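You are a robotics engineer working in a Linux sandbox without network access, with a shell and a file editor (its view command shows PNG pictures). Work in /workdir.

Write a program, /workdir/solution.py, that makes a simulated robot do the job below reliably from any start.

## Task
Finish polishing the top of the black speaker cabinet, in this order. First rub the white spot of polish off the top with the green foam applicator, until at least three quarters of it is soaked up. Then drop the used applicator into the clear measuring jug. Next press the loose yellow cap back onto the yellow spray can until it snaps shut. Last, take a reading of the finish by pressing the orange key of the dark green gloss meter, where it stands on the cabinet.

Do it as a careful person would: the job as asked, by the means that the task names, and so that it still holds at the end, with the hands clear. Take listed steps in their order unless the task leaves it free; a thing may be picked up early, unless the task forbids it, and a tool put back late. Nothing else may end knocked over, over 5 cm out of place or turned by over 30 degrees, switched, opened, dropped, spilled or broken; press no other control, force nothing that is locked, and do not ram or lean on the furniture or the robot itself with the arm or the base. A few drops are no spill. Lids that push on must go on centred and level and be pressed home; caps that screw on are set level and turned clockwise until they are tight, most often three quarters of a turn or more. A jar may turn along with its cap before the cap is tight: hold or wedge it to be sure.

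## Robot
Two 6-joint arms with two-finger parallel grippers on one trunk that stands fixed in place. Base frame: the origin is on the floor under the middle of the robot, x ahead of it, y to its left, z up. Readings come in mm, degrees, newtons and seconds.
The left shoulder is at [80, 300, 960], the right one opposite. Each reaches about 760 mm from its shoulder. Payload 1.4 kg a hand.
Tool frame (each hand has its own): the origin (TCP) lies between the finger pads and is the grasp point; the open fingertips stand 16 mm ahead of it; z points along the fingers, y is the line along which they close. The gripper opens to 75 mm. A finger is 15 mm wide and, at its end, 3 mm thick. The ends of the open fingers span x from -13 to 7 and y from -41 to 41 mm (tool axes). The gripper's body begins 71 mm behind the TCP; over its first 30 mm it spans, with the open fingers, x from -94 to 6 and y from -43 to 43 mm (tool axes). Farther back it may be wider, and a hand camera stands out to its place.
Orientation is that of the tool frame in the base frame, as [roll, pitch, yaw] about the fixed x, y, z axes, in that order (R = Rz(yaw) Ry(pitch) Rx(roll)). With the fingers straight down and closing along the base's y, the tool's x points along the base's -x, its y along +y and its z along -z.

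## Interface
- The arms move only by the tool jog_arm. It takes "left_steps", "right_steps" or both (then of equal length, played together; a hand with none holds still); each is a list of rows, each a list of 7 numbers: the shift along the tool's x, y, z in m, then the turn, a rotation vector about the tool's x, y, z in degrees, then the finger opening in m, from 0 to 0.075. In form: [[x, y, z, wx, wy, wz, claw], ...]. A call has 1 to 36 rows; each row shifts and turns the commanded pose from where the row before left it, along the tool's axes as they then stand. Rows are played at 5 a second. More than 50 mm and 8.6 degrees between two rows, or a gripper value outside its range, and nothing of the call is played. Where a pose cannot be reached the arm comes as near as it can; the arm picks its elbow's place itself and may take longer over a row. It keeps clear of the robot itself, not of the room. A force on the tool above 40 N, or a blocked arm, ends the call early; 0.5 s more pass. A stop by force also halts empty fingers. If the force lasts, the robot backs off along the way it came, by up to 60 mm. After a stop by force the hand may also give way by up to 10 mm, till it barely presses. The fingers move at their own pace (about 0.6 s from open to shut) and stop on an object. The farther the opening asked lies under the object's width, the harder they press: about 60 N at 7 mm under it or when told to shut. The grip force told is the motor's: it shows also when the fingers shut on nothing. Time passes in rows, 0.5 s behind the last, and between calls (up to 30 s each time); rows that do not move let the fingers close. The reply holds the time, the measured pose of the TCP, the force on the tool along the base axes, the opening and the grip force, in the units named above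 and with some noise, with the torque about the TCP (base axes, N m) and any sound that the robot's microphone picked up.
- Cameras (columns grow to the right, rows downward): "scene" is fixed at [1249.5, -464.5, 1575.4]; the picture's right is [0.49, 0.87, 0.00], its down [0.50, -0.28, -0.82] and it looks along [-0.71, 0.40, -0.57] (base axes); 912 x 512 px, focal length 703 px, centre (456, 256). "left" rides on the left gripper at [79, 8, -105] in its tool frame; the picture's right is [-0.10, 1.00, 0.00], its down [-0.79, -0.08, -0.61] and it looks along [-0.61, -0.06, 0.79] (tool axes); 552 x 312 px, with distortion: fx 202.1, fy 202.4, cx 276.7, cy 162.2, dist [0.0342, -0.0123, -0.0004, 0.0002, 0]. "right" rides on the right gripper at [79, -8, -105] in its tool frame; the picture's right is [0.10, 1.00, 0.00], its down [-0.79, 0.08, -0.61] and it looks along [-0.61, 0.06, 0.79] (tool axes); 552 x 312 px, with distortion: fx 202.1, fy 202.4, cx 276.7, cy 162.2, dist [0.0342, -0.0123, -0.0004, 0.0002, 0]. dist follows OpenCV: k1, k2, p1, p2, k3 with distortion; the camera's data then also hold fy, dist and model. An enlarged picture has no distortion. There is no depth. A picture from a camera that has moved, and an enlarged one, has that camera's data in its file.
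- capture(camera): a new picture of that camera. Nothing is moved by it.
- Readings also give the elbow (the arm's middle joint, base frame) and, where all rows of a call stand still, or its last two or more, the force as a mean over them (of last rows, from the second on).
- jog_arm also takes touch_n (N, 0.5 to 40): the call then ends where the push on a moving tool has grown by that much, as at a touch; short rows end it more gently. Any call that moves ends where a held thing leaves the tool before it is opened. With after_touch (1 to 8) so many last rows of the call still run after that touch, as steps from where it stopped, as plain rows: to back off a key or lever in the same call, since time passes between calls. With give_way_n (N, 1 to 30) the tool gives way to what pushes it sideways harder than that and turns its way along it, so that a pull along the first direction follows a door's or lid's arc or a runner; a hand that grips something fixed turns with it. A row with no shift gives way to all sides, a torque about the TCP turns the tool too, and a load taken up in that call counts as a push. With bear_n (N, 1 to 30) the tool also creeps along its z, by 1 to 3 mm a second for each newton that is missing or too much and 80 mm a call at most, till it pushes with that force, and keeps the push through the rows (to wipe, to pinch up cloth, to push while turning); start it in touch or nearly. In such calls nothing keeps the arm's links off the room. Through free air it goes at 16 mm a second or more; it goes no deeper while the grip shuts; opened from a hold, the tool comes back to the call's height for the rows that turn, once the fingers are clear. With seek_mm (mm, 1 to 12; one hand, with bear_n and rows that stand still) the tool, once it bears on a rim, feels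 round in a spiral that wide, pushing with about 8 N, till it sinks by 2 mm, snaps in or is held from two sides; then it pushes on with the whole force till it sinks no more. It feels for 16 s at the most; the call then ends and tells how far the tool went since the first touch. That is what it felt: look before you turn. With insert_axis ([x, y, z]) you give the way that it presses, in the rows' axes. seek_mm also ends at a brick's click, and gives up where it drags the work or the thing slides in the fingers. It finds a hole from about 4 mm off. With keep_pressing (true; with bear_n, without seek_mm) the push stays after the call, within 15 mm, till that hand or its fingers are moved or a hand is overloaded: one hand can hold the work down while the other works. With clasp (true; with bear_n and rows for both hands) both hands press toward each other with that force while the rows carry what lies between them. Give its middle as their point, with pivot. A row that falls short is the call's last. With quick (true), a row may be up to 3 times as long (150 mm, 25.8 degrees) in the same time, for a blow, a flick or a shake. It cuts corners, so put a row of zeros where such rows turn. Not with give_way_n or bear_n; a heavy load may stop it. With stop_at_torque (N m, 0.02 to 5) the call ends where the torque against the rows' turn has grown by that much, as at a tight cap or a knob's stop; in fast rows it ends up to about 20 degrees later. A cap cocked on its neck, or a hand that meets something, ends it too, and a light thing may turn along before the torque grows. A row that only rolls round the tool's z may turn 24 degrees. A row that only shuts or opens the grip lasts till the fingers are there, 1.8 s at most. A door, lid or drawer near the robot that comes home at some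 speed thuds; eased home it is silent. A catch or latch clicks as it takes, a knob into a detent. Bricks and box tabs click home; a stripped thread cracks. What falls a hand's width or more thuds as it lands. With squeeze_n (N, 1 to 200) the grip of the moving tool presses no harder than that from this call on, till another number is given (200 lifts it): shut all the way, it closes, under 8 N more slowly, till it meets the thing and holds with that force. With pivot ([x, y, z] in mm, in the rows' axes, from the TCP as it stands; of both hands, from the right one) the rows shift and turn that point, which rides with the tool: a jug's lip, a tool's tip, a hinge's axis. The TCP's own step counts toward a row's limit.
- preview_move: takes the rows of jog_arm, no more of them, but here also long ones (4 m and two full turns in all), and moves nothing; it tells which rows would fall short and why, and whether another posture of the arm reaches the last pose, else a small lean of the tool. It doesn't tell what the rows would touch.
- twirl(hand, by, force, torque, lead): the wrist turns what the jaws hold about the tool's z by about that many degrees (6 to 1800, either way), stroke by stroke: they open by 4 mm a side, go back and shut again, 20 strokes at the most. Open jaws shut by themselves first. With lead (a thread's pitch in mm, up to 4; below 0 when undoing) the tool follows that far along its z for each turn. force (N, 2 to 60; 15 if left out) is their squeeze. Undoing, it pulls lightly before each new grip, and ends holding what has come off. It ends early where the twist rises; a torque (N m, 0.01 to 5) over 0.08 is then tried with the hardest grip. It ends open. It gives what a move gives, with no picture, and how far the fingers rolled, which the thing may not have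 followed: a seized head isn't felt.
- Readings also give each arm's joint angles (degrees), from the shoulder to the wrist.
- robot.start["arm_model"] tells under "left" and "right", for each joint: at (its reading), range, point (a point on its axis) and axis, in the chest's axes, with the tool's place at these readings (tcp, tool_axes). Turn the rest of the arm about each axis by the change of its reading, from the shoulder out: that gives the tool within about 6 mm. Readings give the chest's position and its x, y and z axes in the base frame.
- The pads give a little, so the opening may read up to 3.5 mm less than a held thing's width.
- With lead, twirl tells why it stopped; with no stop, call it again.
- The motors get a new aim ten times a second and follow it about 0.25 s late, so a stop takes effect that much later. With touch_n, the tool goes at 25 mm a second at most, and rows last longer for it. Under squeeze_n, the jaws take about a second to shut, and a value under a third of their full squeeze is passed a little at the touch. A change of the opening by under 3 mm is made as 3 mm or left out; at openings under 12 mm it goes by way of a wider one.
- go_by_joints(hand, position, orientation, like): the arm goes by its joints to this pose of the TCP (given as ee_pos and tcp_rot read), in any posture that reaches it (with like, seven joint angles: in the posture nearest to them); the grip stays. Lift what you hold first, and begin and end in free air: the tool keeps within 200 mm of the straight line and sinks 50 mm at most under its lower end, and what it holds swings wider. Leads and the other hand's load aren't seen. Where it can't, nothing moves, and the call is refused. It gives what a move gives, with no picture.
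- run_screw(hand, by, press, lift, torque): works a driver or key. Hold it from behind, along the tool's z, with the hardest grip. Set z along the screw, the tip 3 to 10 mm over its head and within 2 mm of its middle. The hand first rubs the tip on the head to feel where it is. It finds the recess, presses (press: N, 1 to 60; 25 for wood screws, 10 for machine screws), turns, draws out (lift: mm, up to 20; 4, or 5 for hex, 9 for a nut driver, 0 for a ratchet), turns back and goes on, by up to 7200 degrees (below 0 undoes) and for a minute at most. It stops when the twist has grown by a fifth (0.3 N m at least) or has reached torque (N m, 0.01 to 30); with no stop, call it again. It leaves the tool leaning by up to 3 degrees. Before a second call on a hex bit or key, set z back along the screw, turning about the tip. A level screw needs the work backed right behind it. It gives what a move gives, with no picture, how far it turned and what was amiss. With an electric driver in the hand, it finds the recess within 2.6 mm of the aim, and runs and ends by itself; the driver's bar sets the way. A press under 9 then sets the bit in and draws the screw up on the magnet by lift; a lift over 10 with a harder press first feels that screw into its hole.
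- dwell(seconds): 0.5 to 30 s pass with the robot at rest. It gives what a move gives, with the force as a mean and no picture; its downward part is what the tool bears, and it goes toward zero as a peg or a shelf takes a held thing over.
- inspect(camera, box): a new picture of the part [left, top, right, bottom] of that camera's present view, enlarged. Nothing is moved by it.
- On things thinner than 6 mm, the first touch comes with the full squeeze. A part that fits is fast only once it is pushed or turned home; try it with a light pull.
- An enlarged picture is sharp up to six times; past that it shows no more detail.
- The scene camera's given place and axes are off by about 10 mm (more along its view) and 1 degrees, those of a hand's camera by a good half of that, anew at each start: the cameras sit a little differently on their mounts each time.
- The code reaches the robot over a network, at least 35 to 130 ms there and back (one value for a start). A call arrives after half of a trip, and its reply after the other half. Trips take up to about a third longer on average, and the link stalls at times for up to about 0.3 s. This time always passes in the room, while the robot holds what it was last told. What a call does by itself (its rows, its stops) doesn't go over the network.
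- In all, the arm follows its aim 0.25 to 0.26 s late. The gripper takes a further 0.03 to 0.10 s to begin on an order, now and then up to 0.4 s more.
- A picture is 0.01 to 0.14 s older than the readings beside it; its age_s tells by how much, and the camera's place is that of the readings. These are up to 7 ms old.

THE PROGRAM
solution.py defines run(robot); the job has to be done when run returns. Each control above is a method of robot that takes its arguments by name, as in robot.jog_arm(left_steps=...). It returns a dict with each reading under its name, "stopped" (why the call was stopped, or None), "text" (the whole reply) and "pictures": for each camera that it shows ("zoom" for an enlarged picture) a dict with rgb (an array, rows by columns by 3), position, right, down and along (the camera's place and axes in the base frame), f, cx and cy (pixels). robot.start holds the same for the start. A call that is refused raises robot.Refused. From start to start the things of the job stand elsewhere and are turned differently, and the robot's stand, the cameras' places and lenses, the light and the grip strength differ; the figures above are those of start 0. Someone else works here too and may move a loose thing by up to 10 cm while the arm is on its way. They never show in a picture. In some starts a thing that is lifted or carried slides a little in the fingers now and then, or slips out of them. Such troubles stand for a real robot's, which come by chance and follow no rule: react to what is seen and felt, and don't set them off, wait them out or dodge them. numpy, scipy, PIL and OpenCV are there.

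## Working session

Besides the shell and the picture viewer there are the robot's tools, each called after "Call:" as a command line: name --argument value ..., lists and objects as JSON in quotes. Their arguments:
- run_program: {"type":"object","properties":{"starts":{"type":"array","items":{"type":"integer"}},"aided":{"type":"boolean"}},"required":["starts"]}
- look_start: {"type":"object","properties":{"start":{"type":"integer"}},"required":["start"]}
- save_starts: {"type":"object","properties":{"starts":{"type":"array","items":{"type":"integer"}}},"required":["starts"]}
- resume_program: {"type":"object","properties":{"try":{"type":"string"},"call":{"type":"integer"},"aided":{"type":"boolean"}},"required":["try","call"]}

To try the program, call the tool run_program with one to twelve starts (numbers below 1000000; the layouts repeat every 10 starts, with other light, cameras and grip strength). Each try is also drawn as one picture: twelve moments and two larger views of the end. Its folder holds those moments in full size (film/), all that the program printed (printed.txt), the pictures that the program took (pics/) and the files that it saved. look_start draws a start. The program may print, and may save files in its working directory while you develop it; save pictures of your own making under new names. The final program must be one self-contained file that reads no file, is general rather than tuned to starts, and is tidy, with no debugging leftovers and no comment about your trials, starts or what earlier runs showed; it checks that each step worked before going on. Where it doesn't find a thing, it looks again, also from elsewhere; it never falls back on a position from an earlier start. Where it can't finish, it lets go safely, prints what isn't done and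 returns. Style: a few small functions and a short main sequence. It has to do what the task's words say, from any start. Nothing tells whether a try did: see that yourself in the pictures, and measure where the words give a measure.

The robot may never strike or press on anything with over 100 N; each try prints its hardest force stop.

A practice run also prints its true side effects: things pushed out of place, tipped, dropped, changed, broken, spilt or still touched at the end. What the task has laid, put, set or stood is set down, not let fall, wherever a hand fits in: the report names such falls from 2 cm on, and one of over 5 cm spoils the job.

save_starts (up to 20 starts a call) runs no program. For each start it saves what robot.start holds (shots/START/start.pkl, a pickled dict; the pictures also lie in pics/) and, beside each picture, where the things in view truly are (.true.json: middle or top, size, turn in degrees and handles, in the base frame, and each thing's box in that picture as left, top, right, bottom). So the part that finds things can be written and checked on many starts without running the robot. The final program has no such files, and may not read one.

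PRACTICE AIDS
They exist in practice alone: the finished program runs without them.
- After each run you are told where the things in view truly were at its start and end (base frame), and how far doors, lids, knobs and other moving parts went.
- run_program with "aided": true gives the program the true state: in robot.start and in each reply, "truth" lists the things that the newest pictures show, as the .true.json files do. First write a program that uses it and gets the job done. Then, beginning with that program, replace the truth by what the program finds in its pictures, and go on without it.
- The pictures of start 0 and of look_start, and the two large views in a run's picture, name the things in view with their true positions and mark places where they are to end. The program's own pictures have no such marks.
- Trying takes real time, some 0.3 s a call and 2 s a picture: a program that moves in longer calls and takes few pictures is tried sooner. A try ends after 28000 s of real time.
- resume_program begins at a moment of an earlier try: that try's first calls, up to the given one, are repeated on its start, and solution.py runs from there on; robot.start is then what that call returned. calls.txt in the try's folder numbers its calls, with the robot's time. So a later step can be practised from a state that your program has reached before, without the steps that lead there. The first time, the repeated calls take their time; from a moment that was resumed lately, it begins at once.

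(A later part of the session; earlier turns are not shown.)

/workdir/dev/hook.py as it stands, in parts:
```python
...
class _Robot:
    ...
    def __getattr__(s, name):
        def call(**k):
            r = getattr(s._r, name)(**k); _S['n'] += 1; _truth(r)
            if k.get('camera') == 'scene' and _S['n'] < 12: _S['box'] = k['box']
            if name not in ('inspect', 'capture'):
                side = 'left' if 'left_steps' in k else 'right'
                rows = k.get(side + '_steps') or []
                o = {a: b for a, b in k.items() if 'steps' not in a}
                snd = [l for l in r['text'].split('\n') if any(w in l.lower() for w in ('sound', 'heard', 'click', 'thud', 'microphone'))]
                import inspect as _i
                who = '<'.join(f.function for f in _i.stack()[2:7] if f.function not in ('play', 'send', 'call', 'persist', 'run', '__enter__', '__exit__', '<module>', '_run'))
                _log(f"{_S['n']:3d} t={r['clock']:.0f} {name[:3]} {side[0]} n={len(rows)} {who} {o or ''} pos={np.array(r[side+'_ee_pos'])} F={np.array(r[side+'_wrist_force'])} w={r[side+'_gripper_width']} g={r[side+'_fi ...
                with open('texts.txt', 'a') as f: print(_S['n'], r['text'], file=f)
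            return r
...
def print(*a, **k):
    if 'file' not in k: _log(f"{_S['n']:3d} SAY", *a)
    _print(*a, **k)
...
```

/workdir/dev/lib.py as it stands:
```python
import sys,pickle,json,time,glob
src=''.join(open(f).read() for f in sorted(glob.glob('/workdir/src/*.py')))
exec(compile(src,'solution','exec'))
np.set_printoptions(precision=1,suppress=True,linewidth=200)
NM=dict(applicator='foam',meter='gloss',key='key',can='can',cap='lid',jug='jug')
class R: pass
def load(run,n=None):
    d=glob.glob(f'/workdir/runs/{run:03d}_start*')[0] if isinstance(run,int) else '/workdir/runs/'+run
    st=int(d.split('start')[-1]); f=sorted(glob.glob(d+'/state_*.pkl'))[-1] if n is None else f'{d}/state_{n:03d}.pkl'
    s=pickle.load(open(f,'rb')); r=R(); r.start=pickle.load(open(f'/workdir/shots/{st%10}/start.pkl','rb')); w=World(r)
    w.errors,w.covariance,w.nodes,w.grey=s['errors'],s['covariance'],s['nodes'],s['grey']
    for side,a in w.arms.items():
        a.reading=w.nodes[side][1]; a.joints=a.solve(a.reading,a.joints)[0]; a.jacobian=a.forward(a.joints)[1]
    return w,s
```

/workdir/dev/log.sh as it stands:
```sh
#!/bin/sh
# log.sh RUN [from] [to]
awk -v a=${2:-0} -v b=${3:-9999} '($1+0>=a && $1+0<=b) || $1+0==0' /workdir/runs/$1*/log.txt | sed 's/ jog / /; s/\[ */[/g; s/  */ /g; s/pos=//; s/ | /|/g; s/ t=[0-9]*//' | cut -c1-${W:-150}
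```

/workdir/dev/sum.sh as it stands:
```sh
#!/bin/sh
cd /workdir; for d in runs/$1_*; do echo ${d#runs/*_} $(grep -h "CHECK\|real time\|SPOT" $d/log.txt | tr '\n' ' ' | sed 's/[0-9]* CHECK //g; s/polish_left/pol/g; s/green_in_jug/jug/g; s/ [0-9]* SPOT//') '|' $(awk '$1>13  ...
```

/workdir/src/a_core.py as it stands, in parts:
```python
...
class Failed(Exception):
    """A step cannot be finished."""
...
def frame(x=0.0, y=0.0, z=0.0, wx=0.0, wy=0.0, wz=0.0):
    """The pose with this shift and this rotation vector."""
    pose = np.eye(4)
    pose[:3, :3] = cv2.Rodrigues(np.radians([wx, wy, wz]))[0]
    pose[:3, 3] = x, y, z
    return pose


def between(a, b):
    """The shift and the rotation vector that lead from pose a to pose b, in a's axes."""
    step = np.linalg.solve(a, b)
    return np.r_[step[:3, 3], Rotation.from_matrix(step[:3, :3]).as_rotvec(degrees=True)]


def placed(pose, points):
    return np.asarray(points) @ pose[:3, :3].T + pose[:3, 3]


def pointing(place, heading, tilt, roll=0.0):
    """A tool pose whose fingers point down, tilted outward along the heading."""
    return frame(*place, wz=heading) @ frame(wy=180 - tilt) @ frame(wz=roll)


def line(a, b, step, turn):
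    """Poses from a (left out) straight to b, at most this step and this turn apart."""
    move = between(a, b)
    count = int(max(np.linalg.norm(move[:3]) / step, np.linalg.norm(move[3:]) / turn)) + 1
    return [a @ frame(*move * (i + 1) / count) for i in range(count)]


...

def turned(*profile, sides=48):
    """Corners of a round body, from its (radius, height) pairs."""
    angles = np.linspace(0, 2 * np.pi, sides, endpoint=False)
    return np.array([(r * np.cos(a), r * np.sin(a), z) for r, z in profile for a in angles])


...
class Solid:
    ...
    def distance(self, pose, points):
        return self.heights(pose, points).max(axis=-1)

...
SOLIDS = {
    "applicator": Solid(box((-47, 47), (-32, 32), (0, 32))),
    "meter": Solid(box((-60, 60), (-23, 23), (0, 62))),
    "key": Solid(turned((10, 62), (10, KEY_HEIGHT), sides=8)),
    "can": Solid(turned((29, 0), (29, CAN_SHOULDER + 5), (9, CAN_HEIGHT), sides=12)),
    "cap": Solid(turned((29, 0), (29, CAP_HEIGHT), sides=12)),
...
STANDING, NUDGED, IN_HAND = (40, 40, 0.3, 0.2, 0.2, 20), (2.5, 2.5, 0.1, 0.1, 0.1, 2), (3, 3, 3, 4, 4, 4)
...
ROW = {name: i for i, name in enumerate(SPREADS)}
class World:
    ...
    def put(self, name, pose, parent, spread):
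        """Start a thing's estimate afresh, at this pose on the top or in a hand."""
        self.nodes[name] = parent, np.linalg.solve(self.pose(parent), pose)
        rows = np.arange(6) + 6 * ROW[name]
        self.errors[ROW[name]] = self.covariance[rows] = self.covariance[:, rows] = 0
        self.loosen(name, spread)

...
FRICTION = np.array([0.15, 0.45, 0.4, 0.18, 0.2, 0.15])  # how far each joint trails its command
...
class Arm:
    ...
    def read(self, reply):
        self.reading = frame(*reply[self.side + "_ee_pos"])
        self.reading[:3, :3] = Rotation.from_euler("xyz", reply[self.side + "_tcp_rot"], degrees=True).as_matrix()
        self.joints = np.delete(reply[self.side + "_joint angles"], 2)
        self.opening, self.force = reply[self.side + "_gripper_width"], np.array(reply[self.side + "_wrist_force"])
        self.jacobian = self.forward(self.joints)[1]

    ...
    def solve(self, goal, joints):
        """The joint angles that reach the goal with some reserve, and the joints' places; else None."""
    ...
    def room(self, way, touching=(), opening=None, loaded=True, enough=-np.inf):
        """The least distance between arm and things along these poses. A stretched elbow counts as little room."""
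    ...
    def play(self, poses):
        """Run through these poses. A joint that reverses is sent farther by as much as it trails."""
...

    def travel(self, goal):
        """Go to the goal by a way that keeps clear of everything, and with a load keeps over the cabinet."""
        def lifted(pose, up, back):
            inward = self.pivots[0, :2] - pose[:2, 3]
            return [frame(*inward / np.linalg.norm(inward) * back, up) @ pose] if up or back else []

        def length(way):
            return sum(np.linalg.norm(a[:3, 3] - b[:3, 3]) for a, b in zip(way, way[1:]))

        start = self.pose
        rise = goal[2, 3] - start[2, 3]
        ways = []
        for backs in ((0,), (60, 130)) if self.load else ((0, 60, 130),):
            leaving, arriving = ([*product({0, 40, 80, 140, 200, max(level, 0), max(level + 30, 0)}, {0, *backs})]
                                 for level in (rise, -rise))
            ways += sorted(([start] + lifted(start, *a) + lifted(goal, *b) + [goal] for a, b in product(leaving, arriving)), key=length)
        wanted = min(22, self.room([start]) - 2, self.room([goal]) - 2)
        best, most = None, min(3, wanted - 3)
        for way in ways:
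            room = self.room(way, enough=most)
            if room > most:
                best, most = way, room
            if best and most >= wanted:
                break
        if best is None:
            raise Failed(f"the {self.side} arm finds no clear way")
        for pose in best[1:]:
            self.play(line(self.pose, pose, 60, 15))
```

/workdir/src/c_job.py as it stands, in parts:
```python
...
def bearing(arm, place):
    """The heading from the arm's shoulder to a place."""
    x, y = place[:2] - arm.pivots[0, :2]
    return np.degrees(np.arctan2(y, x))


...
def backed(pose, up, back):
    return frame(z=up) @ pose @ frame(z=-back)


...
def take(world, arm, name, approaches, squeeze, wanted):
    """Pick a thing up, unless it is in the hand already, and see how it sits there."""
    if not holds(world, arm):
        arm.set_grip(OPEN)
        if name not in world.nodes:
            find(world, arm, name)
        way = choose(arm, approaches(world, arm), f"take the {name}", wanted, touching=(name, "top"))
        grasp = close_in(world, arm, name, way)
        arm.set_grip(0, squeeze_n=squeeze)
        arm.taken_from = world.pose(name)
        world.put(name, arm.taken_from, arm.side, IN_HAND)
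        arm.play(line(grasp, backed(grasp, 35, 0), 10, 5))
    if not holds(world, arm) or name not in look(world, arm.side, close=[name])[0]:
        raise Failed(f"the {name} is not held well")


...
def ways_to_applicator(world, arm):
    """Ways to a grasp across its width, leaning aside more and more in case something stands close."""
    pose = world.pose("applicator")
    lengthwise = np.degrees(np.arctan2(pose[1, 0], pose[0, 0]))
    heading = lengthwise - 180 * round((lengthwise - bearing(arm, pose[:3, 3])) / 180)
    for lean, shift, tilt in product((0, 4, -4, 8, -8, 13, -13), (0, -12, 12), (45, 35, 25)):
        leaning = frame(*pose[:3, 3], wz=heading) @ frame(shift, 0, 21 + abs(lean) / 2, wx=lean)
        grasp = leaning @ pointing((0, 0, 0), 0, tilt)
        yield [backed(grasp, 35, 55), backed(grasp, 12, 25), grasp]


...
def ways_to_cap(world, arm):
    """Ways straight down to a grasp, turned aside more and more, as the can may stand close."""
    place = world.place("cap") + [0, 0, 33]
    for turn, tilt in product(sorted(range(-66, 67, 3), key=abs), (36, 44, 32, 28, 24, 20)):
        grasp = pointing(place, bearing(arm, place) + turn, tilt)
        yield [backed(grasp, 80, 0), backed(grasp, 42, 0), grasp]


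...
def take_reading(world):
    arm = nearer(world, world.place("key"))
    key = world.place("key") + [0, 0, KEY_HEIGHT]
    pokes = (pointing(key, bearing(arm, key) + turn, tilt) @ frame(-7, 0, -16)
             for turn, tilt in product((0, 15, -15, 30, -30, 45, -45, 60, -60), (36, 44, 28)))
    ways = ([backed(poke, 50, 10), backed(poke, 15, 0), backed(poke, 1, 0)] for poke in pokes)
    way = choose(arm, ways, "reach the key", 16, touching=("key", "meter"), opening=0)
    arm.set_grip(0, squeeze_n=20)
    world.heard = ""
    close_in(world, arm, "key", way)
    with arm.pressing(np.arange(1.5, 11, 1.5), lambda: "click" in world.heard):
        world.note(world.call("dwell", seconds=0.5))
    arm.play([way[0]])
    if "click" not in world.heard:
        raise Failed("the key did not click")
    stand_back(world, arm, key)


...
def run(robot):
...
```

Call:
run_program --starts '[35,43,101,202,304,405,506,607,708,809,910,1015]'

```text
start 35: the program ran to its end; ended at 172 s after 157 calls; force stops 0; side effects: none; picture: runs/018_start35/film.png
truly, at the start (base frame, mm): green foam applicator middle [540.0, 170.0, 767.0]; measuring jug middle [540.0, 315.0, 823.0], turned 90.0 degrees; furniture polish can middle [504.0, -184.0, 847.0], turned -32.0 degrees; orange meter key middle [573.0, -80.0, 816.0], slid to -0.0 (shut 0.0, open 3.0); masking disc middle [542.0, 221.0, 747.0], turned 90.0 degrees; masking disc middle [543.0, 428.0, 747.0], turned 127.0 degrees; lid middle [600.0, -190.0, 776.0], turned 90.0 degrees; gloss meter middle [540.0, -80.0, 781.0], turned 90.0 degrees; masked speaker cabinet middle [542.0, 305.0, 584.0], turned 90.0 degrees; masking disc middle [543.0, 634.0, 747.0], turned 164.0 degrees
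truly, at the end (base frame, mm): green foam applicator middle [538.0, 296.0, 802.0]; measuring jug middle [540.0, 315.0, 823.0], turned 90.0 degrees; furniture polish can middle [503.0, -185.0, 847.0], turned -32.0 degrees; orange meter key middle [573.0, -80.0, 816.0], slid to -0.0 (shut 0.0, open 3.0); lid middle [503.0, -185.0, 940.0], turned 68.0 degrees; gloss meter middle [540.0, -80.0, 781.0], turned 90.0 degrees; masking disc middle [542.0, 221.0, 747.0], turned 90.0 degrees; masking disc middle [543.0, 428.0, 747.0], turned 127.0 degrees
truly, parts that move: orange meter key slides from 0 (shut) to 3 (open) mm: -0 at the start, -0 to 3 on the way, -0 at the end
setback: the right arm finds no clear way
All four steps are done.

start 43: the program ran to its end; ended at 239 s after 208 calls; force stops 0; side effects: none; picture: runs/018_start43/film.png
truly, at the start (base frame, mm): green foam applicator middle [590.0, 120.0, 767.0]; measuring jug middle [590.0, 265.0, 823.0], turned 90.0 degrees; furniture polish can middle [511.0, -203.0, 847.0], turned -103.0 degrees; orange meter key middle [623.0, -130.0, 816.0], slid to -0.0 (shut 0.0, open 3.0); masking disc middle [593.0, 378.0, 747.0], turned 127.0 degrees; masking disc middle [592.0, 171.0, 747.0], turned 90.0 degrees; gloss meter middle [590.0, -130.0, 781.0], turned 90.0 degrees; lid middle [650.0, -240.0, 776.0], turned 90.0 degrees; masked speaker cabinet middle [592.0, 255.0, 584.0], turned 90.0 degrees; masking disc middle [593.0, 584.0, 747.0], turned 164.0 degrees
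truly, at the end (base frame, mm): green foam applicator middle [597.0, 234.0, 802.0]; measuring jug middle [590.0, 265.0, 823.0], turned 90.0 degrees; furniture polish can middle [512.0, -203.0, 847.0], turned -103.0 degrees; orange meter key middle [623.0, -130.0, 816.0], slid to -0.0 (shut 0.0, open 3.0); lid middle [512.0, -203.0, 940.0], turned 88.0 degrees; gloss meter middle [590.0, -130.0, 781.0], turned 90.0 degrees; masking disc middle [592.0, 171.0, 747.0], turned 90.0 degrees; masking disc middle [593.0, 378.0, 747.0], turned 127.0 degrees; masking disc middle [593.0, 584.0, 747.0], turned 164.0 degrees
truly, parts that move: orange meter key slides from 0 (shut) to 3 (open) mm: -0 at the start, -0 to 3 on the way, -0 at the end
setback: too much polish is left
All four steps are done.

start 101: the program ran to its end; ended at 175 s after 150 calls; force stops 0; side effects: none; picture: runs/018_start101/film.png
truly, at the start (base frame, mm): green foam applicator middle [540.0, 220.0, 767.0]; measuring jug middle [540.0, 365.0, 823.0], turned 90.0 degrees; furniture polish can middle [466.0, -117.0, 847.0], turned -106.0 degrees; orange meter key middle [573.0, -30.0, 816.0], slid to -0.0 (shut 0.0, open 3.0); masking disc middle [542.0, 271.0, 747.0], turned 90.0 degrees; masking disc middle [543.0, 478.0, 747.0], turned 127.0 degrees; lid middle [600.0, -140.0, 776.0], turned 90.0 degrees; gloss meter middle [540.0, -30.0, 781.0], turned 90.0 degrees; masked speaker cabinet middle [542.0, 355.0, 584.0], turned 90.0 degrees; masking disc middle [543.0, 684.0, 747.0], turned 164.0 degrees
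truly, at the end (base frame, mm): green foam applicator middle [537.0, 348.0, 802.0]; measuring jug middle [540.0, 365.0, 823.0], turned 90.0 degrees; furniture polish can middle [466.0, -117.0, 847.0], turned -106.0 degrees; orange meter key middle [573.0, -30.0, 816.0], slid to -0.0 (shut 0.0, open 3.0); lid middle [466.0, -117.0, 940.0], turned 92.0 degrees; gloss meter middle [540.0, -30.0, 781.0], turned 90.0 degrees; masking disc middle [543.0, 271.0, 747.0], turned 90.0 degrees; masking disc middle [543.0, 478.0, 747.0], turned 127.0 degrees
truly, parts that move: orange meter key slides from 0 (shut) to 3 (open) mm: -0 at the start, -0 to 3 on the way, -0 at the end
All four steps are done.

start 202: the program ran to its end; ended at 171 s after 154 calls; force stops 0; side effects: none; picture: runs/018_start202/film.png
truly, at the start (base frame, mm): green foam applicator middle [533.0, 127.0, 767.0]; measuring jug middle [540.0, 265.0, 823.0], turned 90.0 degrees; furniture polish can middle [476.0, -214.0, 847.0], turned -1.0 degrees; orange meter key middle [573.0, -130.0, 816.0], slid to -0.0 (shut 0.0, open 3.0); masking disc middle [543.0, 378.0, 747.0], turned 127.0 degrees; lid middle [600.0, -240.0, 776.0], turned 90.0 degrees; masking disc middle [542.0, 171.0, 747.0], turned 90.0 degrees; gloss meter middle [540.0, -130.0, 781.0], turned 90.0 degrees; masked speaker cabinet middle [542.0, 255.0, 584.0], turned 90.0 degrees; masking disc middle [543.0, 584.0, 747.0], turned 164.0 degrees
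truly, at the end (base frame, mm): green foam applicator middle [550.0, 258.0, 802.0]; measuring jug middle [540.0, 265.0, 823.0], turned 90.0 degrees; furniture polish can middle [477.0, -214.0, 847.0], turned -1.0 degrees; orange meter key middle [573.0, -130.0, 816.0], slid to -0.0 (shut 0.0, open 3.0); lid middle [477.0, -214.0, 940.0], turned 85.0 degrees; gloss meter middle [540.0, -130.0, 781.0], turned 90.0 degrees; masking disc middle [543.0, 171.0, 747.0], turned 90.0 degrees; masking disc middle [543.0, 378.0, 747.0], turned 127.0 degrees; masking disc middle [543.0, 584.0, 747.0], turned 164.0 degrees
truly, parts that move: orange meter key slides from 0 (shut) to 3 (open) mm: -0 at the start, -0 to 2.5 on the way, -0 at the end
All four steps are done.

start 304: the program ran to its end; ended at 190 s after 159 calls; force stops 0; side effects: none; picture: runs/018_start304/film.png
truly, at the start (base frame, mm): green foam applicator middle [540.0, 170.0, 767.0]; measuring jug middle [540.0, 315.0, 823.0], turned 90.0 degrees; furniture polish can middle [501.0, -167.0, 847.0], turned 98.0 degrees; orange meter key middle [573.0, -80.0, 816.0], slid to -0.0 (shut 0.0, open 3.0); masking disc middle [542.0, 221.0, 747.0], turned 90.0 degrees; masking disc middle [543.0, 428.0, 747.0], turned 127.0 degrees; lid middle [600.0, -190.0, 776.0], turned 90.0 degrees; gloss meter middle [540.0, -80.0, 781.0], turned 90.0 degrees; masked speaker cabinet middle [542.0, 305.0, 584.0], turned 90.0 degrees; masking disc middle [543.0, 634.0, 747.0], turned 164.0 degrees
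truly, at the end (base frame, mm): green foam applicator middle [539.0, 300.0, 802.0]; measuring jug middle [540.0, 315.0, 823.0], turned 90.0 degrees; furniture polish can middle [501.0, -168.0, 847.0], turned 98.0 degrees; orange meter key middle [573.0, -80.0, 816.0], slid to -0.0 (shut 0.0, open 3.0); lid middle [501.0, -168.0, 940.0], turned 78.0 degrees; gloss meter middle [540.0, -80.0, 781.0], turned 90.0 degrees; masking disc middle [542.0, 221.0, 747.0], turned 90.0 degrees; masking disc middle [543.0, 428.0, 747.0], turned 127.0 degrees
truly, parts that move: orange meter key slides from 0 (shut) to 3 (open) mm: -0 at the start, -0 to 2.1 on the way, -0 at the end
All four steps are done.

start 405: the program ran to its end; ended at 164 s after 151 calls; force stops 0; side effects: none; picture: runs/018_start405/film.png
truly, at the start (base frame, mm): green foam applicator middle [540.0, 170.0, 767.0]; measuring jug middle [540.0, 315.0, 823.0], turned 90.0 degrees; furniture polish can middle [504.0, -184.0, 847.0], turned -32.0 degrees; orange meter key middle [573.0, -80.0, 816.0], slid to -0.0 (shut 0.0, open 3.0); masking disc middle [542.0, 221.0, 747.0], turned 90.0 degrees; masking disc middle [543.0, 428.0, 747.0], turned 127.0 degrees; lid middle [600.0, -190.0, 776.0], turned 90.0 degrees; gloss meter middle [540.0, -80.0, 781.0], turned 90.0 degrees; masked speaker cabinet middle [542.0, 305.0, 584.0], turned 90.0 degrees; masking disc middle [543.0, 634.0, 747.0], turned 164.0 degrees
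truly, at the end (base frame, mm): green foam applicator middle [536.0, 300.0, 802.0]; measuring jug middle [540.0, 315.0, 823.0], turned 90.0 degrees; furniture polish can middle [504.0, -184.0, 847.0], turned -32.0 degrees; orange meter key middle [573.0, -80.0, 816.0], slid to -0.0 (shut 0.0, open 3.0); lid middle [504.0, -184.0, 940.0], turned 68.0 degrees; gloss meter middle [540.0, -80.0, 781.0], turned 90.0 degrees; masking disc middle [542.0, 221.0, 747.0], turned 90.0 degrees; masking disc middle [543.0, 428.0, 747.0], turned 127.0 degrees
truly, parts that move: orange meter key slides from 0 (shut) to 3 (open) mm: -0 at the start, -0 to 3 on the way, -0 at the end
All four steps are done.

start 506: the program ran to its end; ended at 198 s after 184 calls; force stops 0; side effects: none; picture: runs/018_start506/film.png
truly, at the start (base frame, mm): green foam applicator middle [490.0, 120.0, 767.0]; measuring jug middle [490.0, 265.0, 823.0], turned 90.0 degrees; furniture polish can middle [409.0, -261.0, 847.0], turned -86.0 degrees; orange meter key middle [523.0, -130.0, 816.0], slid to -0.0 (shut 0.0, open 3.0); lid middle [550.0, -240.0, 776.0], turned 90.0 degrees; gloss meter middle [490.0, -130.0, 781.0], turned 90.0 degrees; masking disc middle [493.0, 378.0, 747.0], turned 127.0 degrees; masking disc middle [492.0, 171.0, 747.0], turned 90.0 degrees; masked speaker cabinet middle [492.0, 255.0, 584.0], turned 90.0 degrees; masking disc middle [493.0, 584.0, 747.0], turned 164.0 degrees
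truly, at the end (base frame, mm): green foam applicator middle [489.0, 246.0, 802.0]; measuring jug middle [490.0, 265.0, 823.0], turned 90.0 degrees; furniture polish can middle [409.0, -261.0, 847.0], turned -86.0 degrees; orange meter key middle [523.0, -130.0, 816.0], slid to -0.0 (shut 0.0, open 3.0); lid middle [409.0, -261.0, 940.0], turned 116.0 degrees; gloss meter middle [490.0, -130.0, 781.0], turned 90.0 degrees; masking disc middle [493.0, 171.0, 747.0], turned 90.0 degrees; masking disc middle [493.0, 378.0, 747.0], turned 127.0 degrees; masking disc middle [493.0, 584.0, 747.0], turned 164.0 degrees
truly, parts that move: orange meter key slides from 0 (shut) to 3 (open) mm: -0 at the start, -0 to 3 on the way, -0 at the end
setback: too much polish is left
All four steps are done.

start 607: the program ran to its end; ended at 192 s after 175 calls; force stops 0; side effects: none; picture: runs/018_start607/film.png
truly, at the start (base frame, mm): green foam applicator middle [540.0, 220.0, 767.0]; measuring jug middle [540.0, 365.0, 823.0], turned 90.0 degrees; furniture polish can middle [480.0, -104.0, 847.0], turned -8.0 degrees; orange meter key middle [573.0, -30.0, 816.0], slid to -0.0 (shut 0.0, open 3.0); masking disc middle [542.0, 271.0, 747.0], turned 90.0 degrees; masking disc middle [543.0, 478.0, 747.0], turned 127.0 degrees; lid middle [600.0, -140.0, 776.0], turned 90.0 degrees; gloss meter middle [540.0, -30.0, 781.0], turned 90.0 degrees; masked speaker cabinet middle [542.0, 355.0, 584.0], turned 90.0 degrees; masking disc middle [543.0, 684.0, 747.0], turned 164.0 degrees
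truly, at the end (base frame, mm): green foam applicator middle [532.0, 346.0, 802.0]; measuring jug middle [540.0, 365.0, 823.0], turned 90.0 degrees; furniture polish can middle [481.0, -104.0, 847.0], turned -7.0 degrees; orange meter key middle [573.0, -30.0, 816.0], slid to -0.0 (shut 0.0, open 3.0); lid middle [481.0, -104.0, 940.0], turned 100.0 degrees; gloss meter middle [540.0, -30.0, 781.0], turned 90.0 degrees; masking disc middle [543.0, 271.0, 747.0], turned 90.0 degrees; masking disc middle [543.0, 478.0, 747.0], turned 127.0 degrees
truly, parts that move: orange meter key slides from 0 (shut) to 3 (open) mm: -0 at the start, -0 to 3 on the way, -0 at the end
All four steps are done.

start 708: the program ran to its end; ended at 214 s after 188 calls; force stops 0; side effects: none; picture: runs/018_start708/film.png
truly, at the start (base frame, mm): green foam applicator middle [590.0, 170.0, 767.0]; measuring jug middle [590.0, 315.0, 823.0], turned 90.0 degrees; furniture polish can middle [537.0, -201.0, 847.0], turned 145.0 degrees; orange meter key middle [623.0, -80.0, 816.0], slid to -0.0 (shut 0.0, open 3.0); masking disc middle [592.0, 221.0, 747.0], turned 90.0 degrees; masking disc middle [593.0, 428.0, 747.0], turned 127.0 degrees; lid middle [650.0, -190.0, 776.0], turned 90.0 degrees; gloss meter middle [590.0, -80.0, 781.0], turned 90.0 degrees; masked speaker cabinet middle [592.0, 305.0, 584.0], turned 90.0 degrees; masking disc middle [593.0, 634.0, 747.0], turned 164.0 degrees
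truly, at the end (base frame, mm): green foam applicator middle [585.0, 292.0, 802.0]; measuring jug middle [590.0, 315.0, 823.0], turned 90.0 degrees; furniture polish can middle [538.0, -201.0, 847.0], turned 145.0 degrees; orange meter key middle [623.0, -80.0, 816.0], slid to -0.0 (shut 0.0, open 3.0); lid middle [538.0, -201.0, 940.0], turned 66.0 degrees; gloss meter middle [590.0, -80.0, 781.0], turned 90.0 degrees; masking disc middle [593.0, 221.0, 747.0], turned 90.0 degrees; masking disc middle [593.0, 428.0, 747.0], turned 127.0 degrees
truly, parts that move: orange meter key slides from 0 (shut) to 3 (open) mm: -0 at the start, -0 to 2.9 on the way, -0 at the end
setback: too much polish is left
All four steps are done.

start 809: the program ran to its end; ended at 202 s after 177 calls; force stops 0; side effects: none; picture: runs/018_start809/film.png
truly, at the start (base frame, mm): green foam applicator middle [540.0, 170.0, 767.0]; measuring jug middle [540.0, 315.0, 823.0], turned 90.0 degrees; furniture polish can middle [462.0, -159.0, 847.0], turned 20.0 degrees; orange meter key middle [573.0, -80.0, 816.0], slid to -0.0 (shut 0.0, open 3.0); masking disc middle [542.0, 221.0, 747.0], turned 90.0 degrees; masking disc middle [543.0, 428.0, 747.0], turned 127.0 degrees; lid middle [600.0, -190.0, 776.0], turned 90.0 degrees; gloss meter middle [540.0, -80.0, 781.0], turned 90.0 degrees; masked speaker cabinet middle [542.0, 305.0, 584.0], turned 90.0 degrees; masking disc middle [543.0, 634.0, 747.0], turned 164.0 degrees
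truly, at the end (base frame, mm): green foam applicator middle [545.0, 297.0, 802.0]; measuring jug middle [540.0, 315.0, 823.0], turned 90.0 degrees; furniture polish can middle [463.0, -159.0, 847.0], turned 19.0 degrees; orange meter key middle [573.0, -80.0, 816.0], slid to -0.0 (shut 0.0, open 3.0); lid middle [463.0, -159.0, 940.0], turned 95.0 degrees; gloss meter middle [540.0, -80.0, 781.0], turned 90.0 degrees; masking disc middle [543.0, 221.0, 747.0], turned 90.0 degrees; masking disc middle [543.0, 428.0, 747.0], turned 127.0 degrees
truly, parts that move: orange meter key slides from 0 (shut) to 3 (open) mm: -0 at the start, -0 to 3 on the way, -0 at the end
setback: too much polish is left
All four steps are done.

start 910: the program ran to its end; ended at 184 s after 151 calls; force stops 0; side effects: none; picture: runs/018_start910/film.png
truly, at the start (base frame, mm): green foam applicator middle [546.0, 131.0, 767.0]; measuring jug middle [540.0, 265.0, 823.0], turned 90.0 degrees; furniture polish can middle [498.0, -219.0, 847.0], turned -78.0 degrees; orange meter key middle [573.0, -130.0, 816.0], slid to -0.0 (shut 0.0, open 3.0); masking disc middle [543.0, 378.0, 747.0], turned 127.0 degrees; lid middle [600.0, -240.0, 776.0], turned 90.0 degrees; masking disc middle [542.0, 171.0, 747.0], turned 90.0 degrees; gloss meter middle [540.0, -130.0, 781.0], turned 90.0 degrees; masked speaker cabinet middle [542.0, 255.0, 584.0], turned 90.0 degrees; masking disc middle [543.0, 584.0, 747.0], turned 164.0 degrees
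truly, at the end (base frame, mm): green foam applicator middle [540.0, 253.0, 802.0]; measuring jug middle [540.0, 265.0, 823.0], turned 90.0 degrees; furniture polish can middle [499.0, -219.0, 847.0], turned -78.0 degrees; orange meter key middle [573.0, -130.0, 816.0], slid to -0.0 (shut 0.0, open 3.0); lid middle [499.0, -219.0, 940.0], turned 72.0 degrees; gloss meter middle [540.0, -130.0, 781.0], turned 90.0 degrees; masking disc middle [543.0, 171.0, 747.0], turned 90.0 degrees; masking disc middle [543.0, 378.0, 747.0], turned 127.0 degrees; masking disc middle [543.0, 584.0, 747.0], turned 164.0 degrees
truly, parts that move: orange meter key slides from 0 (shut) to 3 (open) mm: -0 at the start, -0 to 3 on the way, -0 at the end
All four steps are done.

start 1015: the program ran to its end; ended at 171 s after 148 calls; force stops 0; side effects: none; picture: runs/018_start1015/film.png
truly, at the start (base frame, mm): green foam applicator middle [540.0, 170.0, 767.0]; measuring jug middle [540.0, 315.0, 823.0], turned 90.0 degrees; furniture polish can middle [504.0, -184.0, 847.0], turned -32.0 degrees; orange meter key middle [573.0, -80.0, 816.0], slid to -0.0 (shut 0.0, open 3.0); masking disc middle [542.0, 221.0, 747.0], turned 90.0 degrees; masking disc middle [543.0, 428.0, 747.0], turned 127.0 degrees; lid middle [600.0, -190.0, 776.0], turned 90.0 degrees; gloss meter middle [540.0, -80.0, 781.0], turned 90.0 degrees; masked speaker cabinet middle [542.0, 305.0, 584.0], turned 90.0 degrees; masking disc middle [543.0, 634.0, 747.0], turned 164.0 degrees
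truly, at the end (base frame, mm): green foam applicator middle [543.0, 292.0, 802.0]; measuring jug middle [540.0, 315.0, 823.0], turned 90.0 degrees; furniture polish can middle [503.0, -185.0, 847.0], turned -32.0 degrees; orange meter key middle [573.0, -80.0, 816.0], slid to -0.0 (shut 0.0, open 3.0); lid middle [503.0, -185.0, 940.0], turned 70.0 degrees; gloss meter middle [540.0, -80.0, 781.0], turned 90.0 degrees; masking disc middle [542.0, 221.0, 747.0], turned 90.0 degrees; masking disc middle [543.0, 428.0, 747.0], turned 127.0 degrees
truly, parts that move: orange meter key slides from 0 (shut) to 3 (open) mm: -0 at the start, -0 to 2.2 on the way, -0 at the end
setback: the right arm finds no clear way
All four steps are done.
```

```bash
cd /workdir && dev/sum.sh 018
```

```text
start101 [547.9 72.9] [39. 43.5] 1332.0 pol 0.08 jug 967.5 real time 415 | 91 met* 0.59; | 63 thud;124 snap;143 click;
start1015 [526.3 31.2] [37.5 40.5] 1230.75 pol 0.07 jug 1125.0 real time 430 | 91 can* 0.56; | 64 thud;125 snap;142 click;
start202 [528.2 -24.3] [39. 40.5] 1284.75 pol 0.08 jug 1305.0 real time 431 | | 128 snap;147 click;
start304 [530.2 28.6] [39. 42.] 1275.75 pol 0.06 jug 1244.25 real time 462 | | 65 thud;126 snap;152 click;
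start35 [526.2 28.1] [37.5 40.5] 1167.75 pol 0.06 jug 2418.75 real time 422 | 59 met* 0.59; | 63 thud;130 snap;151 click;
start405 [525.2 28.8] [39. 40.5] 1266.75 pol 0.06 jug 1212.75 real time 410 | | 67 thud;127 snap;145 click;
start43 [593.2 -24.8] [39. 40.5] 1296.0 pol 0.08 pol 0.09 pol 0.13 pol 0.03 jug 747.0 real time 570 | | 108 thud;170 snap;202 click;
start506 [480.7 -26.5] [39. 42.] 1336.5 pol 0.1 pol 0.09 pol 0.1 pol 0.05 jug 1071.0 real time 520 | | 94 thud;160 snap;179 click;
start607 [545. 74.7] [39. 42.] 1327.5 pol 0.07 jug 1818.0 real time 435 | | 72 thud;144 snap;169 click;
start708 [584.4 22.5] [40.5 40.5] 1320.75 pol 0.09 pol 0.09 pol 0.08 pol 0.04 jug 2256.75 real time 560 | | 91 thud;165 snap;182 click;
start809 [530.2 23.6] [39. 40.5] 1298.25 pol 0.09 pol 0.09 pol 0.1 pol 0.04 jug 1332.0 real time 535 | | 91 thud;151 snap;170 click;
start910 [534.9 -19.2] [42. 42.] 1435.5 pol 0.24 pol 0.07 jug 2112.75 real time 447 | | 66 thud;126 snap;145 click;
```

```bash
cd /workdir && cat > dev/jumps.py <<'P'
from lib import *
for d in sorted(glob.glob(f'/workdir/runs/{sys.argv[1]}_*')):
    prev={}; out=[]
    for f in sorted(glob.glob(d+'/state_*.pkl')):
        s=pickle.load(open(f,'rb')); P={n:(p,nom@frame(*s['errors'][ROW[n]])) for n,(p,nom) in s['nodes'].items() if n in SOLIDS}
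        m=P.get('meter',(0,np.eye(4)))[1]
        for n,(p,pose) in P.items():
            if p=='top' and n!='meter': pose=frame(*-m[:3,3])@pose
            if n in prev and prev[n][0]==p:
                b=between(prev[n][1],pose); a=np.linalg.norm(b[3:5] if n in('cap','can','key','jug') else b[3:])
                if (np.linalg.norm(b[:3])>(3 if p in('left','right') else 12) or a>4) and int(f[-7:-4])>4: out.append(f"{f[-7:-4]} {n[:3]}/{p[0]} {np.linalg.norm(b[:3]):.0f}mm {a:.0f}deg")
            prev[n]=p,pose
    print(d.split('_')[-1],'; '.join(out))
P
python3 dev/jumps.py 018; python3 dev/jumps.py 015; W=170 dev/log.sh 018_start35 84 112 | grep -v settle
```

```text
start101 098 cap/r 6mm 5deg; 107 cap/r 2mm 5deg
start1015 109 cap/r 4mm 6deg
start202 013 met/t 14mm 0deg; 098 cap/r 6mm 6deg; 106 cap/r 5mm 7deg
start304 101 cap/r 1mm 5deg
start35 
start405 108 cap/r 2mm 4deg
start43 143 cap/r 4mm 2deg
start506 
start607 
start708 
start809 124 cap/r 7mm 1deg; 130 cap/r 3mm 6deg
start910 
start0 093 cap/r 3mm 2deg
start11 098 cap/r 6mm 3deg
start13 
start16 106 cap/r 3mm 5deg
start2 102 cap/r 8mm 1deg
start3 
start4 110 cap/r 3mm 2deg
start5 013 met/t 13mm 0deg
start6 
start7 
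start8 
start9 
 87 LOOK app 0.23|met 0.91|key 0.95|can 0.88|cap 1.00|jug* 1 top 753.5
 92 r n=2 set_grip<take<cap_can {'squeeze_n': 18} [601.8 -189.1 784.8] F=[10.6 2.9 0.8] w=52.8 g=14.3 
 93 r n=4 take<cap_can [603. -189.3 818.5] F=[11.9 3.3 -0.6] w=52.6 g=18.4 
 97 LOOK app 0.20|met 0.87|key 1.00|can 0.88|cap 0.98|jug* 1 top 753.3
 97 SAY setback: the right arm finds no clear way
 98 r n=3 [605.5 -189.1 876. ] F=[-12.7 -3.1 -1.4] w=52.3 g=17.6 
102 LOOK app 0.19|met 0.86|key 1.00|can 0.86|cap 0.96|jug* 1 top 753.6
103 r n=9 travel<cap_can [549.2 -200. 1002.5] F=[-9.1 -1.7 -3.5] w=52.3 g=17.0 
104 r n=6 travel<cap_can [505. -177. 997.2] F=[9. 2.5 4.1] w=52.3 g=17.1 
108 LOOK app 0.14|met 0.95|key 1.00|can 0.81|cap 0.99|jug* 1 top 753.8
real time 422
```

```bash
cd /workdir && cat > dev/t_plan.py <<'P'
# planning-only harness: ideal arms, ideal perception
import sys,pickle,glob,time,collections,builtins
src=''.join(open(f).read() for f in sorted(glob.glob('/workdir/src/*.py')))
exec(compile(src,'solution','exec'))
np.set_printoptions(precision=0,suppress=True,linewidth=200)
START=pickle.load(open('/workdir/shots/0/start.pkl','rb')); FRICTION[:]=0
class Fake:
    class Refused(Exception): pass
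    def __init__(s): s.start=START; s.state={k:v for k,v in START.items() if k.startswith(('left','right'))}; s.w=None
    def dwell(s,seconds): return dict(s.state,text='',stopped=None)
    def jog_arm(s,**k):
        side='left' if 'left_steps' in k else 'right'; arm=s.w.arms[side]; pose=arm.reading; q=arm.joints
        for r in k[side+'_steps']:
            pose=pose@frame(*np.array(r[:3])*1000,*r[3:6]); sol=arm.solve(pose,q)
            if sol: q=sol[0]
        s.state.update({side+'_ee_pos':pose[:3,3],side+'_tcp_rot':Rotation.from_matrix(pose[:3,:3]).as_euler('xyz',degrees=True),side+'_joint angles':np.insert(q,2,0),
           side+'_gripper_width':r[6]*1000 if r[6]>0 else {9:47,18:53,45:55,20:0}.get(k.get('squeeze_n'),s.state[side+'_gripper_width'])})
        return dict(s.state,text='',stopped=None)
@contextmanager
def _pressing(self,forces,enough):
    self.world.heard+='snap click'; yield
Arm.pressing=_pressing
def look(world,*c,close=()): return set(SOLIDS),[]
def locate(world,views): return set(SOLIDS)
def locate_spot(world,views): return world.spot
def polish_left(*a): return 0
def green_in_jug(*a): return 999
World.view=lambda *a,**k:None; World.fit=lambda *a:None
_choose=choose
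def choose(arm,ways,what,wanted,**o):
    t=time.time(); w=_choose(arm,ways,what,wanted,**o); r=arm.room(w,**o)
    if r<min(wanted,6) or time.time()-t>4: LOG.append(f'{what}:{r:.0f}/{time.time()-t:.0f}s')
    return w
def print(*a):
    if 'All four' not in a[0]: LOG.append(' '.join(map(str,a)).replace('setback: the ',''))
def layout(seed,moved,hard):
    g=np.random.default_rng(seed); cx=g.choice([490,540,540,590]); cy=g.choice([0,50,100])
    can=g.uniform((-85,-135),(-35,-70))
    if hard: cx=g.choice([540,590]); can[0]=g.uniform(-45,-35)
    L=dict(meter=(cx,cy-130,0),cap=(cx+60,cy-240,0),can=(cx+can[0],cy-130+can[1],0),applicator=(cx+g.uniform(-8,8),cy+g.uniform(120,132),g.uniform(-12,12)),jug=(cx,cy+250,0))
    spot=np.array([cx+g.uniform(-14,10),cy+g.uniform(-28,-18)]); what=''
    if moved:
        what=g.choice(['cap','can','applicator','jug','meter'],p=[.3,.2,.3,.1,.1])
        for _ in range(999):
            a=g.uniform(0,6.3); d=g.uniform(30,100); p=(L[what][0]+d*np.cos(a),L[what][1]+d*np.sin(a),L[what][2]+g.uniform(-25,25))
            P=frame(p[0],p[1],750,wz=p[2]); pts=placed(P,SOLIDS[what].points)
            if abs(p[0]-cx)<82 and p[1]>cy-262 and np.linalg.norm(p[:2]-spot)>(80 if what in('meter','jug','applicator') else 55) and all(SOLIDS[n].distance(frame(v[0],v[1],750,wz=v[2]),pts).min()>(35 if 'can' in (n,what) and 'cap' in (n,what) else 20) for n,v in L.items() if n!=what): L[what]=p; break
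    return L,spot,what
_World=World
def World(robot):
    w=_World(robot); robot.w=w
    for n,(x,y,a) in L.items(): w.put(n,frame(x,y,750,wz=a),'top',NUDGED)
    w.put('key',w.pose('meter')@frame(33),'top',NUDGED); w.spot=spot+turned((20,0),sides=8)[:,:2]
    return w
a,b,moved,hard=map(int,sys.argv[1:5]); bad=0
for seed in range(a,b):
    L,spot,what=layout(seed,moved,hard); LOG=[]; t=time.time(); run(Fake()); bad+=any('Stopped' in l for l in LOG)
    if LOG: builtins.print(seed,what,np.array(L[what]) if what else '','meter',np.array(L['meter'][:2]),'can',np.array(L['can'][:2]),f'{time.time()-t:.0f}s',dict(collections.Counter(l[:60] for l in LOG)),flush=True)
builtins.print('failed',bad,'of',b-a)
P
export OMP_NUM_THREADS=1 OPENBLAS_NUM_THREADS=1; (timeout 500 python3 dev/t_plan.py 0 25 0 0 > dev/o1.txt 2>&1 & timeout 500 python3 dev/t_plan.py 100 112 0 1 > dev/o2.txt 2>&1; wait); cat dev/o1.txt dev/o2.txt
```

```text
7   meter [590 -80] can [ 550. -165.] 6s {'right arm finds no clear way': 1}
8   meter [ 540 -130] can [ 504. -244.] 12s {'right arm finds no clear way': 2}
15   meter [590 -30] can [ 546. -143.] 3s {'take the cap:6/1s': 1}
failed 0 of 25
100   meter [540 -30] can [ 505. -146.] 15s {'right arm finds no clear way': 1}
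103   meter [ 590 -130] can [ 554. -253.] 6s {'take the cap:2/1s': 1, 'right arm finds no clear way': 1}
104   meter [540 -30] can [ 499. -151.] 7s {'right arm finds no clear way': 1}
105   meter [590 -80] can [ 549. -209.] 3s {'take the cap:4/1s': 1}
106   meter [590 -30] can [ 555. -157.] 9s {'right arm has no room to take the cap': 7, 'Stopped, as the right arm has no room to take the cap. Not d': 1}
110   meter [590 -30] can [ 547. -119.] 9s {'take the cap:5/1s': 1}
111   meter [ 540 -130] can [ 503. -232.] 14s {'right arm finds no clear way': 2}
failed 1 of 12
```

```bash
cd /workdir && export OMP_NUM_THREADS=1 OPENBLAS_NUM_THREADS=1; (timeout 550 python3 dev/t_plan.py 200 260 1 0 > dev/o1.txt 2>&1 & timeout 550 python3 dev/t_plan.py 300 360 1 0 > dev/o2.txt 2>&1; wait); cat dev/o1.txt dev/o2.txt | cut -c1-210
```

```text
204 meter [574. -52. -15.] meter [574. -52.] can [ 496. -175.] 8s {'left arm has no room to rub the spot': 7, 'Stopped, as the left arm has no room to rub the spot. Not do': 1}
208 cap [ 645. -109.  -21.] meter [590 -30] can [ 539. -152.] 4s {'take the cap:6/1s': 1}
216 cap [ 641. -106.   15.] meter [590 -30] can [ 542. -142.] 3s {'take the cap:2/1s': 1}
217 meter [621. -60.   9.] meter [621. -60.] can [ 491. -117.] 4s {'reach the key:5/0s': 1}
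226 applicator [561. 179.  -6.] meter [590 -30] can [ 540. -103.] 10s {'reach the key:5/0s': 1}
237 can [ 556. -183.   -8.] meter [590 -80] can [ 556. -183.] 1s {'left arm has no room to rub the spot': 7, 'Stopped, as the left arm has no room to rub the spot. Not do': 1}
239 meter [642. -94. -19.] meter [642. -94.] can [ 517. -219.] 5s {'left arm has no room to rub the spot': 7, 'Stopped, as the left arm has no room to rub the spot. Not do': 1}
241 can [ 501. -241.   15.] meter [ 540 -130] can [ 501. -241.] 12s {'right arm finds no clear way': 2}
243 applicator [590. 141.  17.] meter [590 -80] can [ 549. -161.] 6s {'right arm finds no clear way': 1}
252 cap [ 625. -168.  -19.] meter [590 -80] can [ 531. -163.] 8s {'take the cap:4/1s': 1, 'right arm finds no clear way': 1}
253 cap [ 558. -203.  -17.] meter [ 540 -130] can [ 487. -260.] 9s {'right arm finds no clear way': 2}
257 meter [646. -13.  -3.] meter [646. -13.] can [ 547. -129.] 4s {'take the cap:4/1s': 1, 'right arm has no room to reach the key': 7, 'Stopped, as the right arm has no room to reach the key. Not ': 1}
failed 4 of 60
302 jug [628. 348.  23.] meter [590 -30] can [ 540. -100.] 10s {'reach the key:2/0s': 1}
316 can [ 456. -141.  -20.] meter [490 -30] can [ 456. -141.] 6s {'right arm finds no clear way': 1}
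319 applicator [629. 115. -27.] meter [ 590 -130] can [ 548. -246.] 1s {'left arm has no room to rub the spot': 7, 'Stopped, as the left arm has no room to rub the spot. Not do': 1}
323 cap [ 617. -262.   -4.] meter [ 590 -130] can [ 547. -202.] 6s {'right arm finds no clear way': 1}
330 cap [ 596. -106.  -19.] meter [540 -30] can [ 501. -111.] 8s {'take the cap:3/1s': 1}
342 cap [ 621. -171.   -6.] meter [590 -80] can [ 529. -206.] 7s {'right arm finds no clear way': 1}
failed 1 of 60
```

```bash
cd /workdir && python3 - <<'P'
p='src/a_core.py'; s=open(p).read()
def rep(a,b):
    global s
    assert s.count(a)==1,a
    s=s.replace(a,b)
a=s.index('    def travel(self, goal):')
s=s[:a]+'''    def climbs(self, pose, level, needed):
        """The ways up from a pose, straight or bending toward the shoulder, that have the needed room, with their room."""
        inward = self.pivots[0, :2] - pose[:2, 3]
        bends = [(0, 0), *product((60, 130), (0, 0.6))]
        for up, (back, share) in product({0, 40, 80, 140, 200, max(level, 0), max(level + 30, 0)}, bends):
            way = [pose, frame(z=share * up) @ pose, frame(*inward / np.linalg.norm(inward) * back, up) @ pose]
            room = self.room(way, enough=needed)
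            if room > needed:
                yield way, room, back

    def travel(self, goal):
        """Go to the goal by a short way that keeps clear of everything, and with a load keeps over the cabinet."""
        start = self.pose
        rise, wanted = goal[2, 3] - start[2, 3], min(22, self.room([start]) - 2, self.room([goal]) - 2)
        best, most = None, min(3, wanted - 3)
        ways = [(up + down[::-1], min(room_up, room_down), max(back_up, back_down) * bool(self.load))
                for (up, room_up, back_up), (down, room_down, back_down)
                in product(self.climbs(start, rise, most), self.climbs(goal, -rise, most))]
        for way, room, _ in sorted(ways, key=lambda entry: (entry[2], length(entry[0]))):
            if room > most and (room := min(room, self.room(way[2:4], enough=most))) > most:
                best, most = way, room
            if best and most >= wanted:
                break
        if best is None:
            raise Failed(f"the {self.side} arm finds no clear way")
        for last, pose in zip(best, best[1:]):
            if not np.allclose(last, pose):
                self.play(line(self.pose, pose, 60, 15))
'''
rep('''def turned(*profile''','''def length(way):
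    return np.linalg.norm(np.diff(np.array(way)[:, :3, 3], axis=0), axis=1).sum()


def turned(*profile''')
open(p,'w').write(s)
p='src/c_job.py'; s=open(p).read()
rep('''        arm.play(line(grasp, backed(grasp, 35, 0), 10, 5))
''','''        arm.play([grasp @ np.linalg.solve(way[-1], pose) for pose in way[-2::-1]])
''')
rep('''    """Ways straight down to a grasp, turned aside more and more, as the can may stand close."""
    place = world.place("cap") + [0, 0, 33]
    for turn, tilt in product(sorted(range(-66, 67, 3), key=abs), (36, 44, 32, 28, 24, 20)):
        grasp = pointing(place, bearing(arm, place) + turn, tilt)
        yield [backed(grasp, 80, 0), backed(grasp, 42, 0), grasp]
''','''    """Ways down to a grasp, turned aside more and more, as the can may stand close."""
    place = world.place("cap") + [0, 0, 33]
    entries = ((80, 0), (55, 35), (55, -35))
    for (up, aside), turn, tilt in product(entries, sorted(range(-66, 67, 3), key=abs), (36, 44, 32, 28, 24, 20)):
        grasp = pointing(place, bearing(arm, place) + turn, tilt)
        yield [backed(grasp, up, abs(aside) / 3) @ frame(y=aside), backed(grasp, 42, 0), grasp]
''')
rep('''product((0, 4, -4, 8, -8, 13, -13), (0, -12, 12), (45, 35, 25)):''','''product((45, 35, 25), (0, 4, -4, 8, -8, 13, -13), (0, -12, 12)):''')
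rep('for lean, shift, tilt in','for tilt, lean, shift in')
rep('product((0, 15, -15, 30, -30, 45, -45, 60, -60), (36, 44, 28)))','product(sorted(range(-66, 67, 6), key=abs), (36, 44, 52, 28)))')
open(p,'w').write(s)
P
grep -n "length" src/a_core.py | head -20
export OMP_NUM_THREADS=1 OPENBLAS_NUM_THREADS=1; (timeout 560 python3 dev/t_plan.py 100 125 0 1 > dev/o1.txt 2>&1 & (for s in 204 237 239 257 319; do python3 dev/t_plan.py $s $((s+1)) 1 0; done; timeout 400 python3 dev/t_plan.py 0 20 0 0) > dev/o2.txt 2>&1; wait); cat dev/o1.txt dev/o2.txt | cut -c1-210
```

```text
60:def length(way):
70:def block(length, width, height, corner, edge):
74:    return points + np.sign(points) * [length / 2 - corner, width / 2 - corner, 0]
155:        length = np.linalg.norm(edge, axis=1) + 1e-9
156:        ends = np.cumsum(length)
159:        back = ((ends[i] - at) / length[i])[:, None]
160:        return corners[hull[i]] * back + corners[ahead[i]] * (1 - back), edge[i, ::-1] * [1, -1] / length[i, None]
619:        for way, room, _ in sorted(ways, key=lambda entry: (entry[2], length(entry[0]))):
103   meter [ 590 -130] can [ 554. -253.] 9s {'take the cap:2/2s': 1}
104   meter [540 -30] can [ 499. -151.] 9s {'right arm finds no clear way': 1}
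105   meter [590 -80] can [ 549. -209.] 10s {'take the cap:4/3s': 1}
106   meter [590 -30] can [ 555. -157.] 25s {'right arm has no room to take the cap': 7, 'Stopped, as the right arm has no room to take the cap. Not d': 1}
111   meter [ 540 -130] can [ 503. -232.] 10s {'right arm finds no clear way': 1}
117   meter [590 -30] can [ 550. -126.] 10s {'take the cap:4/3s': 1}
118   meter [590 -30] can [ 550. -147.] 9s {'take the cap:1/3s': 1}
119   meter [590 -30] can [ 553. -112.] 10s {'take the cap:6/3s': 1}
120   meter [540 -30] can [ 501. -149.] 9s {'right arm finds no clear way': 1}
failed 1 of 25
204 meter [574. -52. -15.] meter [574. -52.] can [ 496. -175.] 4s {'left arm has no room to rub the spot': 7, 'Stopped, as the left arm has no room to rub the spot. Not do': 1}
failed 1 of 1
237 can [ 556. -183.   -8.] meter [590 -80] can [ 556. -183.] 25s {'right arm has no room to take the cap': 7, 'Stopped, as the right arm has no room to take the cap. Not d': 1}
failed 1 of 1
239 meter [642. -94. -19.] meter [642. -94.] can [ 517. -219.] 4s {'left arm has no room to rub the spot': 7, 'Stopped, as the left arm has no room to rub the spot. Not do': 1}
failed 1 of 1
257 meter [646. -13.  -3.] meter [646. -13.] can [ 547. -129.] 10s {'take the cap:4/3s': 1}
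failed 0 of 1
319 applicator [629. 115. -27.] meter [ 590 -130] can [ 548. -246.] 4s {'left arm has no room to rub the spot': 7, 'Stopped, as the left arm has no room to rub the spot. Not do': 1}
failed 1 of 1
8   meter [ 540 -130] can [ 504. -244.] 9s {'right arm finds no clear way': 1}
15   meter [590 -30] can [ 546. -143.] 10s {'take the cap:6/3s': 1}
failed 0 of 20
```

```bash
cd /workdir && sed -e 's/^    t=time.time(); w=_choose(arm,ways,what,wanted,\*\*o)/    ways=list(ways); builtins.print(what,attitude(arm.pose),arm.pose[:3,3],spot,[round(arm.room(w,**o)) for w in ways[:14]]) if "rub" in what else 0\n&/' dev/t_plan.py > dev/t_plan2.py; python3 dev/t_plan2.py 319 320 1 0 | head -2 | cut -c1-250; python3 dev/t_plan2.py 15 16 0 0 | head -1 | cut -c1-250;  python3 dev/t_plan2.py 103 104 0 1 | head -1 | cut -c1-250
```

```text
rub the spot (np.float64(-26.637767519907246), np.float64(35.000000000000014)) [607. 115. 856.] [592. -21.] [-100, -100, -100, -100, -100, -100, -100, -100, -100, -100, -100, -100, -100, -100]
rub the spot (np.float64(-26.637767519907246), np.float64(35.000000000000014)) [607. 115. 901.] [592. -21.] [-100, -100, -100, -100, -100, -100, -100, -100, -100, -100, -100, -100, -100, -100]
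rub the spot (np.float64(-8.490109758633656), np.float64(45.00000000000001)) [543. 227. 849.] [593.  75.] [18, 7, 14, 0, 7, -100, 3, 24, 14, 21, 4, 15, -100, 12]
rub the spot (np.float64(3.87772173951094), np.float64(45.000000000000014)) [545. 118. 847.] [593. -24.] [10, -100, 20, -100, 15, -100, 7, 17, -100, 25, -100, 22, -100, 14]Exception ignored on flushing sys.stdout:
BrokenPipeError: [Errno 32] Broken pipe
```

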